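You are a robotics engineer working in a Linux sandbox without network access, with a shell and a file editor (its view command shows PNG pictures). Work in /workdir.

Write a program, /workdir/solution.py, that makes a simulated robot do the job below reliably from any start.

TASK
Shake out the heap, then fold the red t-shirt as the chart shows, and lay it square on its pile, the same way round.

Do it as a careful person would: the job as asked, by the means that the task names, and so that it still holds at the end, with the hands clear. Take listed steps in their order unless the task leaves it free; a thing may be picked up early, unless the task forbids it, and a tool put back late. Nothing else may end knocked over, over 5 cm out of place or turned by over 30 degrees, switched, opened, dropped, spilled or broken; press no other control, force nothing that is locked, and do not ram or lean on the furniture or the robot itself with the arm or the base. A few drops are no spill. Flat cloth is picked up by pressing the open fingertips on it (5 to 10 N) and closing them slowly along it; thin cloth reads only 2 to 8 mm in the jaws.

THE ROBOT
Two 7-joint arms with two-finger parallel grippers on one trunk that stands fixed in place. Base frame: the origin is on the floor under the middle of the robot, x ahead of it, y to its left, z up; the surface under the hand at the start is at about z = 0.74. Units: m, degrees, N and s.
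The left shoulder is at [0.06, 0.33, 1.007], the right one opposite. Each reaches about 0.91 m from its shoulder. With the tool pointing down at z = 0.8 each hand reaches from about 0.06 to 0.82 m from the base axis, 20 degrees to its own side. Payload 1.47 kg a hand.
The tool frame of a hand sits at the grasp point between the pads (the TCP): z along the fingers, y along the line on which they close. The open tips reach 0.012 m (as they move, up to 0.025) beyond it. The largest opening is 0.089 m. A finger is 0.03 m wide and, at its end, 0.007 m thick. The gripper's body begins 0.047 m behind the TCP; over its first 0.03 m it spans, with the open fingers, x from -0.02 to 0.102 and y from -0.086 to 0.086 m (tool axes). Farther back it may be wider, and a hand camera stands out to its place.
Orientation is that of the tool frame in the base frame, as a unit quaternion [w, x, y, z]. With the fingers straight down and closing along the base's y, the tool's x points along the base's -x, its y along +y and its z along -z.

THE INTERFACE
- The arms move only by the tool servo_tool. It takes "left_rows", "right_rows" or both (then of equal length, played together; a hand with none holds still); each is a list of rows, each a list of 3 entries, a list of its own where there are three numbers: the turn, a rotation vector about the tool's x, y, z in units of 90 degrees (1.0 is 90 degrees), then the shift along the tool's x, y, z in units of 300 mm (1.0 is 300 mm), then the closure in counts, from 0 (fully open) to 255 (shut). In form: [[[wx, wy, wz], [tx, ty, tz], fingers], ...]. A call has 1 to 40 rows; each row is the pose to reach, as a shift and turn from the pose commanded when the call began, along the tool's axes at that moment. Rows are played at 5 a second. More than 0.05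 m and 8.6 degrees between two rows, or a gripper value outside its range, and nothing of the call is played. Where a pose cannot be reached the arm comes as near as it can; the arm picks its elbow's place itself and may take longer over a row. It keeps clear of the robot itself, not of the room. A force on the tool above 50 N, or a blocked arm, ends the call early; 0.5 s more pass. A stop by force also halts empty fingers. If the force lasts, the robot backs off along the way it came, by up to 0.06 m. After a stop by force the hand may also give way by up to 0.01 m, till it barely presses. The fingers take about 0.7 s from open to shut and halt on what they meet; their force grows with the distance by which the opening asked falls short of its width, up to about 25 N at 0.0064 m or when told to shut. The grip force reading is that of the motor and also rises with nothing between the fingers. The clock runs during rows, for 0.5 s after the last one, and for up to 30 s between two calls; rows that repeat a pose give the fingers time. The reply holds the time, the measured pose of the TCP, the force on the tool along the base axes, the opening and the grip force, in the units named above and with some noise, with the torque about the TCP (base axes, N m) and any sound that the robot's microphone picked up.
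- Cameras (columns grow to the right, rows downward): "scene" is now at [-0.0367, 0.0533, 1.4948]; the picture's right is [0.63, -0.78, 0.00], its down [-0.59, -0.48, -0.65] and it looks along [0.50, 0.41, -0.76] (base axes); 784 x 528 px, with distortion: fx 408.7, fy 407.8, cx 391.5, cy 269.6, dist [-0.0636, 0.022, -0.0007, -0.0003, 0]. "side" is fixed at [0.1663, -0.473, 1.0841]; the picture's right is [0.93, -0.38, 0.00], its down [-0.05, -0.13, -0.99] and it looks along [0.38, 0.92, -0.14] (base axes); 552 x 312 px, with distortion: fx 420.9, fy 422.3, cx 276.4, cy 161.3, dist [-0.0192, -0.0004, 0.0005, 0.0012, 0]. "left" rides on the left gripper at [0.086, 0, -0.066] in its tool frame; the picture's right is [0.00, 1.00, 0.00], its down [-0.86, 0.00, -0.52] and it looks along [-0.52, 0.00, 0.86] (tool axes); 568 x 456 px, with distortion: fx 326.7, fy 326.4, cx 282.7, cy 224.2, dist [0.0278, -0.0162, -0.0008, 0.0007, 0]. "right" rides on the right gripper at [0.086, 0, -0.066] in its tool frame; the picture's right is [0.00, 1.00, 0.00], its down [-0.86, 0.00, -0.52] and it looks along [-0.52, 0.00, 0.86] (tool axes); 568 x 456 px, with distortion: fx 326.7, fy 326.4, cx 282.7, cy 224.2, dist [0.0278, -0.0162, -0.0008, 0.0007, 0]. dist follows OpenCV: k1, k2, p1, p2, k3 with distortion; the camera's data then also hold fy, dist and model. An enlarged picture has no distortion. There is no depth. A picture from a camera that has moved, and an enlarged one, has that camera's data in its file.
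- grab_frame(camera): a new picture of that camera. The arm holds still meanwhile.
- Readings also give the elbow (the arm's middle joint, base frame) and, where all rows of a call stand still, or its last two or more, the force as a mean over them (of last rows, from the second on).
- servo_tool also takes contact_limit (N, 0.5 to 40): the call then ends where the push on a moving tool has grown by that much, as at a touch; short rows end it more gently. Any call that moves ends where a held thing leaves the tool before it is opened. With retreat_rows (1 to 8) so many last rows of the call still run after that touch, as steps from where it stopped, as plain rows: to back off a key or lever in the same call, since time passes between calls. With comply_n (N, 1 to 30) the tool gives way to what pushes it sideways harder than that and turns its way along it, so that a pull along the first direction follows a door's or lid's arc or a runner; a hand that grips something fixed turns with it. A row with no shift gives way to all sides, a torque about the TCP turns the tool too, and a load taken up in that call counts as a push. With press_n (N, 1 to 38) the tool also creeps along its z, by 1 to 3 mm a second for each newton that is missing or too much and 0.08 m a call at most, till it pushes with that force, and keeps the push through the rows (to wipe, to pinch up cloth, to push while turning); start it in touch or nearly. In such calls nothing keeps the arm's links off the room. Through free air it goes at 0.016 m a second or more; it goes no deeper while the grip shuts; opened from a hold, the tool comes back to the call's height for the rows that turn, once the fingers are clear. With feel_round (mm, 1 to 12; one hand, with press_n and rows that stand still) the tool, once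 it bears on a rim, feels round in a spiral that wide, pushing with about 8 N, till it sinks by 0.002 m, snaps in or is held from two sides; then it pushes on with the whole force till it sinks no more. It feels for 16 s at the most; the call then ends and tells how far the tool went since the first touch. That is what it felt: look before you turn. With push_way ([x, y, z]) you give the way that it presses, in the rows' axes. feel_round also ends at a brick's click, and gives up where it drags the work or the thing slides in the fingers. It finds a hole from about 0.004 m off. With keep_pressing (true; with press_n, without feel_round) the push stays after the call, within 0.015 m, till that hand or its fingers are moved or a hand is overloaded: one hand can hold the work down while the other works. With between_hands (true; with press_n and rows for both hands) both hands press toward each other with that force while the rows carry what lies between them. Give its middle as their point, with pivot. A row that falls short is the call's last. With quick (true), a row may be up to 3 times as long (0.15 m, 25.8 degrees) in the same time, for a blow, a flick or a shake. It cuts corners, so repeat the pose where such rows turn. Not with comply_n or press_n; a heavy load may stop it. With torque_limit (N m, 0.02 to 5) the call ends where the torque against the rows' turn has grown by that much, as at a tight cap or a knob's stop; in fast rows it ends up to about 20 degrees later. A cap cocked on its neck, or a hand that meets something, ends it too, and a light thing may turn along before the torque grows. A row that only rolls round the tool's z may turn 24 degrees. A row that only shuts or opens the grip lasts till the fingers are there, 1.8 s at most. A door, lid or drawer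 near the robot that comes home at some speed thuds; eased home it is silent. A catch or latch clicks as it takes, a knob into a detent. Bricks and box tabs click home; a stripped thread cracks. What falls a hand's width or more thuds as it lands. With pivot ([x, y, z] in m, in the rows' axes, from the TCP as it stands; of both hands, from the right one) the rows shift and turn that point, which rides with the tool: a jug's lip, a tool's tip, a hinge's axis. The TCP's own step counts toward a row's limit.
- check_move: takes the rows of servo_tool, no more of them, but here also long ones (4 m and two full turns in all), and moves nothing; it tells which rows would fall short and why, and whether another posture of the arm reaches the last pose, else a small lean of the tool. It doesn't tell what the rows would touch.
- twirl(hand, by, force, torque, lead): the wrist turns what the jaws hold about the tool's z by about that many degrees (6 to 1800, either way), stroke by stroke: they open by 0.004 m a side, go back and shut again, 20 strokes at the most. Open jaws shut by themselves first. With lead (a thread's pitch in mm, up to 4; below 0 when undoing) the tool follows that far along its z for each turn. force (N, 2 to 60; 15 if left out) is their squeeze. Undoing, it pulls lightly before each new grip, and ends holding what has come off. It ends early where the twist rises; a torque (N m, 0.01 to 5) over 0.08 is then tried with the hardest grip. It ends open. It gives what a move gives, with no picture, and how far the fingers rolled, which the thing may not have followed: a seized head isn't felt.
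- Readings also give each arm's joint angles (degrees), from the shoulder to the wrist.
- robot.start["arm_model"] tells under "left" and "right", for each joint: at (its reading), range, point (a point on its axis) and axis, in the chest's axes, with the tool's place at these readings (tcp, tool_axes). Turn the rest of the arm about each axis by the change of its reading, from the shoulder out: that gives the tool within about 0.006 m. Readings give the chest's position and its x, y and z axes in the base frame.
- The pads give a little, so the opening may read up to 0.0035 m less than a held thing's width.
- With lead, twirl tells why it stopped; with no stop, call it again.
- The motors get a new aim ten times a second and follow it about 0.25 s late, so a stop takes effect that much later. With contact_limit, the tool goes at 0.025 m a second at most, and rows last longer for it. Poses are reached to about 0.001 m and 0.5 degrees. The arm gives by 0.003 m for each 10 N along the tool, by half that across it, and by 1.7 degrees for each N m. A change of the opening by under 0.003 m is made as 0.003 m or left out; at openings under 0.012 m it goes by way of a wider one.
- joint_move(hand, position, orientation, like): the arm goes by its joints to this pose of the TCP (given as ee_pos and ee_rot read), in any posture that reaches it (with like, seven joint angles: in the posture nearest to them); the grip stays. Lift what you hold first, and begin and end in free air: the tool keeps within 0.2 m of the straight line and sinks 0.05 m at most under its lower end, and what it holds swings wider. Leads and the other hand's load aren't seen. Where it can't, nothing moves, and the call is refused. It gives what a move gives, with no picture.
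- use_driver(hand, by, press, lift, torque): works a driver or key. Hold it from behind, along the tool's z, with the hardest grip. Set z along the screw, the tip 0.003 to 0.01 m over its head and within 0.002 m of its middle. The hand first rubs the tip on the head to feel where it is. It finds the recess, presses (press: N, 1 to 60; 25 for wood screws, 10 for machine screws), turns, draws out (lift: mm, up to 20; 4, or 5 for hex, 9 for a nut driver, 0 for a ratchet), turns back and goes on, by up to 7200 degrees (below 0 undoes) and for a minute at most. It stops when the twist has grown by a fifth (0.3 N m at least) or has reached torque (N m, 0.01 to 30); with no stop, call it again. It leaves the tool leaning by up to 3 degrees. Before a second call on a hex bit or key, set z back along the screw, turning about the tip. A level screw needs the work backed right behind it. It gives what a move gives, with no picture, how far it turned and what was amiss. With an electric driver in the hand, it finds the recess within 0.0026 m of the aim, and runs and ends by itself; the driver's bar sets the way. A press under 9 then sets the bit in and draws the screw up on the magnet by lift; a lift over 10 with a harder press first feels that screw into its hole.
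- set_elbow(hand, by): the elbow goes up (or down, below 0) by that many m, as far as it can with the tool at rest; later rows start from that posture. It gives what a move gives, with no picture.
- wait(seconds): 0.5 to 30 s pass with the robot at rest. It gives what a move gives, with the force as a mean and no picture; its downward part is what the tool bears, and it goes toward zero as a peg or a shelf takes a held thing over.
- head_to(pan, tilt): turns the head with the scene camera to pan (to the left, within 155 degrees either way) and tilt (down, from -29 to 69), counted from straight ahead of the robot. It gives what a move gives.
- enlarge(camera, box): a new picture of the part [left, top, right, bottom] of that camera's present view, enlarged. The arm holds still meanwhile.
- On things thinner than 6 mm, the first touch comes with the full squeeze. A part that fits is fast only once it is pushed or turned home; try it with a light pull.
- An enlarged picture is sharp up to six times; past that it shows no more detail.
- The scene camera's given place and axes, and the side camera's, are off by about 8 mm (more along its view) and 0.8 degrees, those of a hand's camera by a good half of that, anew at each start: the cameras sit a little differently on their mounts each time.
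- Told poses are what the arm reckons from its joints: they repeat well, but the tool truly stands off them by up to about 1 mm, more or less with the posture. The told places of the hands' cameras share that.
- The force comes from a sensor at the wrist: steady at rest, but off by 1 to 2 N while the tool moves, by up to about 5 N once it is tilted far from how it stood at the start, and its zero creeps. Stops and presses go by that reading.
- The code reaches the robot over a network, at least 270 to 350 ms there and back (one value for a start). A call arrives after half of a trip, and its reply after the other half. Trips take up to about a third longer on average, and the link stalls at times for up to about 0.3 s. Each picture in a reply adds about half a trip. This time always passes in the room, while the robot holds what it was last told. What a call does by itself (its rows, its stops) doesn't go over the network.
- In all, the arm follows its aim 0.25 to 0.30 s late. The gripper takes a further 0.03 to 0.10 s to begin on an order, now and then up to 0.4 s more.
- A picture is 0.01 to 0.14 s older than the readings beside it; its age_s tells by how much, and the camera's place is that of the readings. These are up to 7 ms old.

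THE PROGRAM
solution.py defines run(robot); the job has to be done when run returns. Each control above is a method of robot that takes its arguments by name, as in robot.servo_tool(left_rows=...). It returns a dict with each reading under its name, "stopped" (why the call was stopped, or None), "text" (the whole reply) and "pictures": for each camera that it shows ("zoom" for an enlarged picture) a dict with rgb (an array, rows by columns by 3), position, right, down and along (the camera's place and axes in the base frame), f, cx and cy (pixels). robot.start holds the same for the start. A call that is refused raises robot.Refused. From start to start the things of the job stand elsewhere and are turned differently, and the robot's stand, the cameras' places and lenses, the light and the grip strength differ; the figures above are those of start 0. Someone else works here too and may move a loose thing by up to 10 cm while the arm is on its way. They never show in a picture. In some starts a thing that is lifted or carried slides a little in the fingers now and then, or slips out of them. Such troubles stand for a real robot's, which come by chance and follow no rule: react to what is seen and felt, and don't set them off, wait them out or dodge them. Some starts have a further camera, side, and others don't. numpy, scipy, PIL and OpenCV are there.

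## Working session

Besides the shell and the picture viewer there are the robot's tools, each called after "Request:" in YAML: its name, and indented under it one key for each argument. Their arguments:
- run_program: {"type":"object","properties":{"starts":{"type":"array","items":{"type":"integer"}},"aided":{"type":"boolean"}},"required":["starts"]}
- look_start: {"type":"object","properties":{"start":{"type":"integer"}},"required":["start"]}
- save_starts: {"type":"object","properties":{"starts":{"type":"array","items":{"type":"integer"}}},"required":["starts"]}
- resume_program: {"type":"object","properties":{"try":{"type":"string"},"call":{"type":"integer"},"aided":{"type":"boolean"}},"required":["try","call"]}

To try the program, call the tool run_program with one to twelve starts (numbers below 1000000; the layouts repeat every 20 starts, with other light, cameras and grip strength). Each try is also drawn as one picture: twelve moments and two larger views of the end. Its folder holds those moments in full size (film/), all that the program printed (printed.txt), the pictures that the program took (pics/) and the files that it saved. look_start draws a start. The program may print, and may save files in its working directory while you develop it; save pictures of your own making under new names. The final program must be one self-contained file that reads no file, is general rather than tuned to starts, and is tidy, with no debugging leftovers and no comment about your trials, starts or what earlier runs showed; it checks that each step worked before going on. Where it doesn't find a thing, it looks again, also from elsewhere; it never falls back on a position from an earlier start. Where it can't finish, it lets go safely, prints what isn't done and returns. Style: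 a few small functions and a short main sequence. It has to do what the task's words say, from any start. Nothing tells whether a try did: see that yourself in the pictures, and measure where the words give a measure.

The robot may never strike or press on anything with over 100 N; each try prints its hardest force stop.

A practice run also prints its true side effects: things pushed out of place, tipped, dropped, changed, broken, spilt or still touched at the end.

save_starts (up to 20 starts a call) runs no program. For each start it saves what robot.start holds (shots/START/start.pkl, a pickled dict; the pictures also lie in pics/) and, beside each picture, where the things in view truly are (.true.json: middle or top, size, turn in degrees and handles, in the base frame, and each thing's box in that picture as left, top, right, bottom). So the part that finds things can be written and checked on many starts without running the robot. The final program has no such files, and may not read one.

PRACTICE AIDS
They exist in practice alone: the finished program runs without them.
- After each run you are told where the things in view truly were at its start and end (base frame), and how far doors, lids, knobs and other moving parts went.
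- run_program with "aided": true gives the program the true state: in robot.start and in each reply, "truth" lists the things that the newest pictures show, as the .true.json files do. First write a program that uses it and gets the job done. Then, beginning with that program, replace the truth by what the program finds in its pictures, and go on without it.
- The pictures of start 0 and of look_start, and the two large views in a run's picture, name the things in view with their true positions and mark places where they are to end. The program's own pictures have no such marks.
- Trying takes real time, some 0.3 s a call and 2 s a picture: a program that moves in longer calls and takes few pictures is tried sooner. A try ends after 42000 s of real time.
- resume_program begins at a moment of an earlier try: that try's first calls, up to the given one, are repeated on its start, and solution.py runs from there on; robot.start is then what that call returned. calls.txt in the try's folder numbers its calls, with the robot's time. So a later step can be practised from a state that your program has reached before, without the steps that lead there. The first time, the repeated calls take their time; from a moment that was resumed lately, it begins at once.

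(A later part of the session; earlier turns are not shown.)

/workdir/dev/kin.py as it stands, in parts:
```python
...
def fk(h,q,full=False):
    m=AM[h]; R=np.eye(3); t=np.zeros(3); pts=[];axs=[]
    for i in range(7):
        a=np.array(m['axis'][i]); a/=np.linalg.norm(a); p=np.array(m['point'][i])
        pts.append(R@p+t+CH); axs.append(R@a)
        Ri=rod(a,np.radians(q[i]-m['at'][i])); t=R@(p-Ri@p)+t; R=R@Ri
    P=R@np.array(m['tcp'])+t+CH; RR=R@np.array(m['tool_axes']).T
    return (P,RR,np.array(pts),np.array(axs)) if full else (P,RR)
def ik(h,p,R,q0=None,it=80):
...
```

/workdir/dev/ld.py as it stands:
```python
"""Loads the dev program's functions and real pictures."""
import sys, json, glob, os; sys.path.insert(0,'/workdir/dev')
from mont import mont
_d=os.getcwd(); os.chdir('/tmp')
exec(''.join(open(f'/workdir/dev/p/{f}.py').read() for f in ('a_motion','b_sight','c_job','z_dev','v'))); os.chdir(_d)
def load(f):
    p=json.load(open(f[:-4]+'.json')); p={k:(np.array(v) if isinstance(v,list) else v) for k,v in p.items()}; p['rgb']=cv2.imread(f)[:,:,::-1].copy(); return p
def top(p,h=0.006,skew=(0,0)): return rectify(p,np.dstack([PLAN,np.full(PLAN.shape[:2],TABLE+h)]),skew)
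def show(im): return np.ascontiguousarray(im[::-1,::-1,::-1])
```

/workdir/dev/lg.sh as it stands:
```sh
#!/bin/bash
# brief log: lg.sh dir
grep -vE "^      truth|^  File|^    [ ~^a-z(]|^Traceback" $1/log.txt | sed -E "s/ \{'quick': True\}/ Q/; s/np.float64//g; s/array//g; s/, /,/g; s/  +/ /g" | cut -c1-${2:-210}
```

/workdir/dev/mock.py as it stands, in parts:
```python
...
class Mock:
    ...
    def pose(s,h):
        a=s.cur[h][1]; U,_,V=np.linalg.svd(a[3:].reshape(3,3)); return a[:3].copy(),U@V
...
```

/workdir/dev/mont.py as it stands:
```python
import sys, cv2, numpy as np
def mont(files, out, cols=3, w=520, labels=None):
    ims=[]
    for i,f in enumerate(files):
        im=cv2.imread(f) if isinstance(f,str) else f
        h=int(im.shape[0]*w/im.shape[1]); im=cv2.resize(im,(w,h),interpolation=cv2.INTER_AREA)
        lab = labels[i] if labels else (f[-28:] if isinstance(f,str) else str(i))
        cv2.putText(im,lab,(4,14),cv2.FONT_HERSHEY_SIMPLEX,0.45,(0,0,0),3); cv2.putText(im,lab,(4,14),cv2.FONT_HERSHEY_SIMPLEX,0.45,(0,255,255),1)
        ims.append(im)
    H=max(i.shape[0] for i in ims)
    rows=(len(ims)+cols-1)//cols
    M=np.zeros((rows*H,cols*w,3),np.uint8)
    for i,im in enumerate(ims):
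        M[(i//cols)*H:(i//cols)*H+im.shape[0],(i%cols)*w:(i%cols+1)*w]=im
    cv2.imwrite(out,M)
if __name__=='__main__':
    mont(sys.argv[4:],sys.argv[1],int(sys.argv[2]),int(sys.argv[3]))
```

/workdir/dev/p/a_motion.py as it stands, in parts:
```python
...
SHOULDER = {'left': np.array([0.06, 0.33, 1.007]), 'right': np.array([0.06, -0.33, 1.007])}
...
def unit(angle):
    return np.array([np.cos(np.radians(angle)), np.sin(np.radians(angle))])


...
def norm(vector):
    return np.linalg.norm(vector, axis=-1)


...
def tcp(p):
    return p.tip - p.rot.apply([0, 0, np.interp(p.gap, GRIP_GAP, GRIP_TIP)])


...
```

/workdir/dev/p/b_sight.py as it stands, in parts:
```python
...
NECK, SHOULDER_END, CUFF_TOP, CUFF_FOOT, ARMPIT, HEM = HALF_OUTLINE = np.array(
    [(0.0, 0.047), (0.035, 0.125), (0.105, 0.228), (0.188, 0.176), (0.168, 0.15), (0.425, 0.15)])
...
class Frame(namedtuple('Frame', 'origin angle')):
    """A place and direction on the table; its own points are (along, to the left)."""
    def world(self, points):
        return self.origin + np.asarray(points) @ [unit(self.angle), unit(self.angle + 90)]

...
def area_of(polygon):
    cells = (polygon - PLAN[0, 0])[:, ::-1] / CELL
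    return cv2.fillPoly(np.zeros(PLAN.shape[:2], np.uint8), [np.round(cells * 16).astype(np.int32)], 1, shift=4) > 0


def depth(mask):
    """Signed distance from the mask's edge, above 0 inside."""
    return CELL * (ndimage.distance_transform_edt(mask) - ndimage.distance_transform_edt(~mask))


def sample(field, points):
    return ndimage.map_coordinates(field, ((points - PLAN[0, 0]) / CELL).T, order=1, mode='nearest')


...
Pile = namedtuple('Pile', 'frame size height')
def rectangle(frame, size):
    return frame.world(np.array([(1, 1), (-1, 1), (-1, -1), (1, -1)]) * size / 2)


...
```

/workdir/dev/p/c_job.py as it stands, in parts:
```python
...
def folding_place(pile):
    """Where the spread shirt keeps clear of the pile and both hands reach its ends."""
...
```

```bash
cd /workdir && cat dev/kin.py | cut -c1-250; for s in 3 4 6 8; do echo "== $s"; dev/lg.sh runs/009_start$s 260 | grep -A2 -B1 "print cells" | head -12; done; python3 - <<'E'
import sys; sys.path.insert(0,'/workdir/dev')
from ld import *
for k in range(20):
    th=json.load(open(f'/workdir/shots/{k}/pics/000_scene.true.json'))['things']
    top=max([t for t in th if t['name'].startswith('folded')],key=lambda t:t['centre'][2]); b=[t for t in th if t['name']=='shirt board'][0]
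    pile=Pile(Frame(np.array(top['centre'][:2]),top['yaw']+90),np.array([0.218,0.18]),0.05)
    pl=folding_place(pile); off=-depth(area_of(rectangle(Frame(np.array(b['centre'][:2]),b['yaw']),np.array(b['size'][:2]))))
    f=lambda p:round(float(sample(off,pl.world([p]))[0]),3)
    print(k,pl.origin.round(3),'board clr: cufftop',f(CUFF_TOP*[1,-1]),'foot',f(CUFF_FOOT*[1,-1]),'hem',f(HEM*[1,-1]),'mid',f([0.3,-0.15]), 'R hemfold',norm(pl.world((0.40,-0.06))-SHOULDER['right'][:2]).round(3))
E
```

```text
import numpy as np, pickle
from scipy.spatial.transform import Rotation as Rot
from scipy.optimize import least_squares
S=pickle.load(open('/workdir/shots/0/start.pkl','rb')); AM=S['arm_model']; CH=np.array([0,0,1.007])
def rod(a,t):
    K=np.array([[0,-a[2],a[1]],[a[2],0,-a[0]],[-a[1],a[0],0]]); return np.eye(3)+np.sin(t)*K+(1-np.cos(t))*K@K
def fk(h,q,full=False):
    m=AM[h]; R=np.eye(3); t=np.zeros(3); pts=[];axs=[]
    for i in range(7):
        a=np.array(m['axis'][i]); a/=np.linalg.norm(a); p=np.array(m['point'][i])
        pts.append(R@p+t+CH); axs.append(R@a)
        Ri=rod(a,np.radians(q[i]-m['at'][i])); t=R@(p-Ri@p)+t; R=R@Ri
    P=R@np.array(m['tcp'])+t+CH; RR=R@np.array(m['tool_axes']).T
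    return (P,RR,np.array(pts),np.array(axs)) if full else (P,RR)
def ik(h,p,R,q0=None,it=80):
    m=AM[h]; q=np.array(m['at'] if q0 is None else q0,float); rg=np.array(m['range'])
    for _ in range(it):
        P,RR,pts,axs=fk(h,q,True)
        e=np.r_[p-P,0.3*Rot.from_matrix(R@RR.T).as_rotvec()]
        if np.linalg.norm(e)<2e-4: break
        J=np.r_[np.cross(axs,P-pts).T,0.3*axs.T]
        Jp=J.T@np.linalg.inv(J@J.T+1e-3*np.eye(6)); dq=Jp@e+(np.eye(7)-Jp@J)@(-0.1*np.radians(q)*np.array([0,0,1,0,1,0,0]))*(_<it/2); dq*=min(1,0.3/np.abs(dq).max())
        q=np.clip(q+np.degrees(dq),rg[:,0],rg[:,1])
    return q,np.linalg.norm(e)
== 3
 t67.1 r1043 n8 Q |l [0.459 0.534 1.26 ] e0 F[-0.7,-0.1,-0.3] o0.0036 q[-8,18,-35,38,13,125,41] |r [0.381 0.266 1.268] e1 F[0.0,0.1,-0.7] o0.0036 q[48,17,20,59,-9,65,-8]
 print cells 2272
 t73.0 r1210 n19 Q |l [0.58 0.47 1.16] e441 F[-0.5,0.3,-0.3] o0.0032 q[-52,43,91,49,-51,119,7] |r [0.304 0.453 1.174] e449 F[0.0,-0.6,-0.4] o0.0032 q[66,35,11,58,-9,34,71]
 ASTRAY time: 73.0 / left_ee_pos: [0.5799,0.4699,1.184] / left_ee_rot: [0.001,1.0,-0.003,0.0] / left_ft_force: [-0.5,0.3,-0.3] / left_torque: [-0.04,-0.02,0.03] / left_opening: 0.0032 / left_grip_force: 28.2 / left_joint angles: [-52.1,43.0,90.6,48.7,-51.2,119
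== 4
 t82.9 r1405 n8 Q |l [0.457 0.527 1.26 ] e1 F[-0.2,-0.1,-0.7] o0.0041 q[2,18,-48,41,17,125,39] |r [0.383 0.276 1.268] e2 F[0.2,-0.2,-0.7] o0.0032 q[49,19,19,57,-9,65,-8]
 print cells 3487
 t91.1 r1548 n19 Q |l [0.571 0.3 0.753] e1 F[-0.5,0.2,0.1] o0.0041 q[-44,36,50,116,-40,45,30] |r [0.308 0.3 0.752] e1 F[0.3,-0.4,0.5] o0.0029 q[65,54,6,67,-6,59,72]
 t94.3 r1584 n7 |l [0.571 0.3 0.896] e1 F[-0.4,0.0,0.0] o0.0348 q[-56,23,66,111,-24,61,20] |r [0.309 0.301 0.895] e1 F[0.2,-0.1,-0.4] o0.0351 q[65,48,7,54,-5,78,71]
--
 t118.2 r1953 n8 Q |l [0.459 0.529 1.26 ] e2 F[-0.3,-0.3,-0.7] o0.0049 q[-24,16,-4,40,1,124,-133] |r [0.383 0.272 1.268] e1 F[0.1,0.2,-0.7] o0.002 q[73,17,-16,60,6,63,119]
 print cells 1789
 t123.2 r2031 n19 Q |l [0.573 0.474 1.163] e446 F[-0.7,-0.1,-0.7] o0.0049 q[-53,34,74,51,-36,113,-176] |r [0.311 0.447 1.178] e451 F[0.5,-0.3,-0.6] o0.002 q[102,47,-62,54,60,47,176]
 ASTRAY time: 123.2 / left_ee_pos: [0.5733,0.4737,1.1876] / left_ee_rot: [-0.001,-0.023,1.0,-0.001] / left_ft_force: [-0.7,-0.1,-0.7] / left_torque: [0.02,-0.05,0.06] / left_opening: 0.0049 / left_grip_force: 27.8 / left_joint angles: [-52.9,34.1,73.7,51.3,-35
== 6
== 8
 t80.7 r1308 n8 Q |l [0.455 0.526 1.261] e2 F[0.3,-0.2,-0.4] o0.0045 q[2,17,-48,42,16,124,39] |r [0.384 0.272 1.268] e1 F[-0.1,0.3,-0.3] o0.0039 q[48,18,19,60,-8,64,-8]
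 print cells 1837
 t88.7 r1481 n19 Q |l [0.572 0.301 0.754] e2 F[0.1,-0.1,-0.5] o0.0045 q[-45,38,52,116,-42,46,32] |r [0.308 0.299 0.752] e1 F[0.1,0.4,0.3] o0.0036 q[64,54,6,68,-6,58,71]
 t91.3 r1507 n7 |l [0.571 0.3 0.896] e1 F[0.3,-0.1,-0.1] o0.0353 q[-57,23,67,111,-25,61,21] |r [0.308 0.299 0.895] e1 F[-0.6,0.3,0.3] o0.0347 q[65,47,7,57,-5,76,70]
--
 t113.5 r1929 n8 Q |l [0.458 0.53 1.258] e2 F[-0.2,-0.3,-0.5] o0.0036 q[-58,38,108,34,-64,140,-109] |r [0.384 0.272 1.268] e1 F[0.2,0.7,-0.5] o0.0031 q[73,18,-16,60,7,64,119]
 print cells 267
 t118.2 r2041 n19 Q |l [0.57 0.478 1.167] e451 F[-0.1,0.5,-0.3] o0.0036 q[-54,43,92,49,-52,120,-166] |r [0.313 0.441 1.18 ] e451 F[0.1,0.4,-0.3] o0.0031 q[101,45,-60,55,57,48,175]
 ASTRAY time: 118.2 / left_ee_pos: [0.5703,0.4776,1.191] / left_ee_rot: [-0.001,-0.064,0.998,0.001] / left_ft_force: [-0.1,0.5,-0.3] / left_torque: [-0.06,0.01,0.04] / left_opening: 0.0036 / left_grip_force: 20.9 / left_joint angles: [-53.8,42.8,92.5,48.9,-51.
0 [0.235 0.455] board clr: cufftop 0.069 foot 0.064 hem 0.012 mid 0.052 R hemfold 0.822
1 [0.235 0.45 ] board clr: cufftop 0.058 foot 0.059 hem 0.097 mid 0.024 R hemfold 0.818
2 [0.235 0.465] board clr: cufftop 0.061 foot 0.058 hem 0.013 mid 0.048 R hemfold 0.829
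3 [0.235 0.45 ] board clr: cufftop 0.056 foot 0.083 hem 0.116 mid 0.077 R hemfold 0.818
4 [0.235 0.45 ] board clr: cufftop 0.074 foot 0.055 hem 0.028 mid 0.055 R hemfold 0.818
5 [0.235 0.45 ] board clr: cufftop 0.072 foot 0.065 hem 0.046 mid 0.069 R hemfold 0.818
6 [0.235 0.47 ] board clr: cufftop 0.038 foot 0.039 hem 0.07 mid 0.066 R hemfold 0.833
7 [0.235 0.48 ] board clr: cufftop 0.108 foot 0.092 hem 0.055 mid 0.039 R hemfold 0.841
8 [0.235 0.45 ] board clr: cufftop 0.099 foot 0.017 hem 0.019 mid 0.028 R hemfold 0.818
9 [0.235 0.45 ] board clr: cufftop 0.031 foot 0.048 hem 0.082 mid 0.03 R hemfold 0.818
10 [0.235 0.465] board clr: cufftop 0.083 foot 0.044 hem 0.02 mid 0.046 R hemfold 0.829
11 [0.235 0.45 ] board clr: cufftop 0.006 foot 0.05 hem 0.077 mid 0.066 R hemfold 0.818
12 [0.235 0.45 ] board clr: cufftop 0.016 foot 0.047 hem 0.064 mid 0.047 R hemfold 0.818
13 [0.235 0.485] board clr: cufftop 0.074 foot 0.076 hem 0.018 mid 0.055 R hemfold 0.845
14 [0.235 0.45 ] board clr: cufftop 0.053 foot 0.077 hem 0.055 mid 0.067 R hemfold 0.818
15 [0.235 0.465] board clr: cufftop 0.099 foot 0.056 hem 0.02 mid 0.052 R hemfold 0.829
16 [0.235 0.46 ] board clr: cufftop 0.017 foot 0.062 hem 0.101 mid 0.078 R hemfold 0.826
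17 [0.235 0.455] board clr: cufftop 0.072 foot 0.042 hem 0.016 mid 0.042 R hemfold 0.822
18 [0.235 0.46 ] board clr: cufftop 0.057 foot 0.064 hem 0.058 mid 0.034 R hemfold 0.826
19 [0.235 0.45 ] board clr: cufftop 0.083 foot 0.065 hem 0.013 mid 0.053 R hemfold 0.818
```

```bash
cd /workdir && cat > /tmp/cw.py <<'E'
import sys; sys.path.insert(0,'/workdir/dev')
from ld import *
import kin
def chain(h,p,q0):
    q,e=kin.ik(h,tcp(p),p.rot.as_matrix(),q0,200); P,R,pts,_=kin.fk(h,q,True)
    w=P-R[:,2]*0.235
    return q,e,[pts[1],pts[3],w,P-R[:,2]*0.06],P+R@[0.086,0,-0.08]
def dist(a,b):
    t=np.linspace(0,1,12)[:,None]; A=np.vstack([a[i]*(1-t)+a[i+1]*t for i in range(3)]); B=np.vstack([b[i]*(1-t)+b[i+1]*t for i in range(3)])
    D=norm(A[:,None]-B); i,j=np.unravel_index(D.argmin(),D.shape); return D.min().round(3),round(i/12,1),round(j/12,1)
def test(path,hl=77-90,hr=77):
    ql=[0,0,0,90,0,80,0]; qr=[40,30,0,60,0,60,0]
    for x,y,h,line,lean,tw in path:
        m=np.array([x,y]); L=pose('left',m+0.135*unit(line),h,77+line-77); R=pose('right',m-0.135*unit(line),h,77+line-77,0,tw,lean)
        ql,el,a,_=chain('left',L,ql); qr,er,b,_=chain('right',R,qr)
        print((x,y,h,line,lean),dist(a,b),'tiltR',np.degrees(np.arccos(-R.rot.as_matrix()[2,2])).round(),ql.round(),qr.round(),round(el,3),round(er,3))
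print('old'); test([(0.42,0.4,0.52,74,0,0),(0.44,0.43,0.46,36,0,0),(0.44,0.47,0.42,0,0,0),(0.44,0.46,0.17,0,0,0),(0.44,0.35,0.055,0,0,0),(0.44,0.3,0.012,0,0,0)])
print('new'); test([(0.46,0.40,0.40,35,30,90),(0.46,0.42,0.28,5,45,90),(0.45,0.44,0.16,0,45,90),(0.44,0.35,0.055,0,35,90),(0.44,0.3,0.012,0,18,90)])
print('new2'); test([(0.45,0.40,0.42,40,0,90),(0.45,0.42,0.28,15,20,90),(0.45,0.43,0.16,5,35,90),(0.44,0.35,0.055,0,30,90),(0.44,0.3,0.012,0,15,90)])
E
python3 /tmp/cw.py
```

```text
old
(0.42, 0.4, 0.52, 74, 0) (np.float64(0.226), np.float64(1.2), np.float64(2.9)) tiltR 39.0 [-21.  15.  -9.  41.   3. 124.  46.] [ 56.  18.   8.  58.  -4.  65. -11.] 0.0 0.0
(0.44, 0.43, 0.46, 36, 0) (np.float64(0.115), np.float64(1.2), np.float64(2.9)) tiltR 40.0 [-19.  23.  -2.  43.   1. 114.  16.] [66. 24.  4. 59. -2. 56. 33.] 0.0 0.0
(0.44, 0.47, 0.42, 0, 0) (np.float64(0.051), np.float64(1.1), np.float64(2.6)) tiltR 56.0 [-17.  20.   3.  55.  -1. 106. -15.] [74. 38. -1. 56.  1. 30. 72.] 0.0 0.0
(0.44, 0.46, 0.17, 0, 0) (np.float64(0.142), np.float64(0.6), np.float64(1.9)) tiltR 35.0 [-17.  13.   3. 106.  -1.  61. -14.] [73. 52. -1. 60.  1. 33. 72.] 0.0 0.0
(0.44, 0.35, 0.055, 0, 0) (np.float64(0.145), np.float64(1.4), np.float64(1.9)) tiltR 8.0 [ -8.  20.   6. 117.  -3.  43.  -0.] [71. 54. -1. 62.  1. 56. 70.] 0.0 0.0
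(0.44, 0.3, 0.012, 0, 0) (np.float64(0.155), np.float64(1.4), np.float64(1.9)) tiltR 0.0 [ -3.  25.   6. 118.  -4.  37.   6.] [69. 54. -1. 68.  1. 58. 68.] 0.0 0.0
new
(0.46, 0.4, 0.4, 35, 30) (np.float64(0.155), np.float64(1.2), np.float64(2.8)) tiltR 32.0 [-11.  16.  -7.  63.   2. 100.  18.] [56. 27.  9. 60. 10. 65. 25.] 0.0 0.0
(0.46, 0.42, 0.28, 5, 45) (np.float64(0.159), np.float64(1.2), np.float64(2.2)) tiltR 45.0 [-9. 13. -2. 88.  0. 79. -6.] [55. 33. 17. 79. 17. 28. 49.] 0.0 0.0
(0.45, 0.44, 0.16, 0, 45) (np.float64(0.195), np.float64(1.3), np.float64(1.9)) tiltR 45.0 [-10.  15.  -2. 105.   0.  60. -12.] [55. 47. 21. 78. 11. 16. 54.] 0.0 0.0
(0.44, 0.35, 0.055, 0, 35) (np.float64(0.224), np.float64(1.4), np.float64(1.9)) tiltR 35.0 [ -4.  20.   2. 117.  -1.  43.  -2.] [51. 43. 21. 98.  8.  9. 55.] 0.0 0.0
(0.44, 0.3, 0.012, 0, 18) (np.float64(0.188), np.float64(1.4), np.float64(1.9)) tiltR 18.0 [  1.  25.   2. 118.  -2.  37.   5.] [60. 42.  8. 95.  4. 27. 62.] 0.0 0.0
new2
(0.45, 0.4, 0.42, 40, 0) (np.float64(0.149), np.float64(1.2), np.float64(2.8)) tiltR 30.0 [-12.  15.  -8.  62.   2. 103.  21.] [63. 25.  5. 60. -3. 66. 27.] 0.0 0.0
(0.45, 0.42, 0.28, 15, 20) (np.float64(0.12), np.float64(1.2), np.float64(2.2)) tiltR 28.0 [-11.  11.  -3.  90.   1.  78.   1.] [65. 38.  5. 61.  6. 55. 50.] 0.0 0.0
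(0.45, 0.43, 0.16, 5, 35) (np.float64(0.166), np.float64(1.3), np.float64(1.9)) tiltR 35.0 [-11.  15.  -1. 105.   0.  60.  -7.] [63. 44.  8. 73. 13. 30. 53.] 0.0 0.0
(0.44, 0.35, 0.055, 0, 30) (np.float64(0.204), np.float64(1.4), np.float64(1.9)) tiltR 30.0 [ -4.  20.   2. 117.  -1.  43.  -1.] [60. 42. 10. 93. 15. 18. 53.] 0.0 0.0
(0.44, 0.3, 0.012, 0, 15) (np.float64(0.18), np.float64(1.4), np.float64(1.9)) tiltR 15.0 [  0.  25.   3. 118.  -2.  37.   5.] [66. 43.  2. 91.  9. 32. 60.] 0.0 0.0
```

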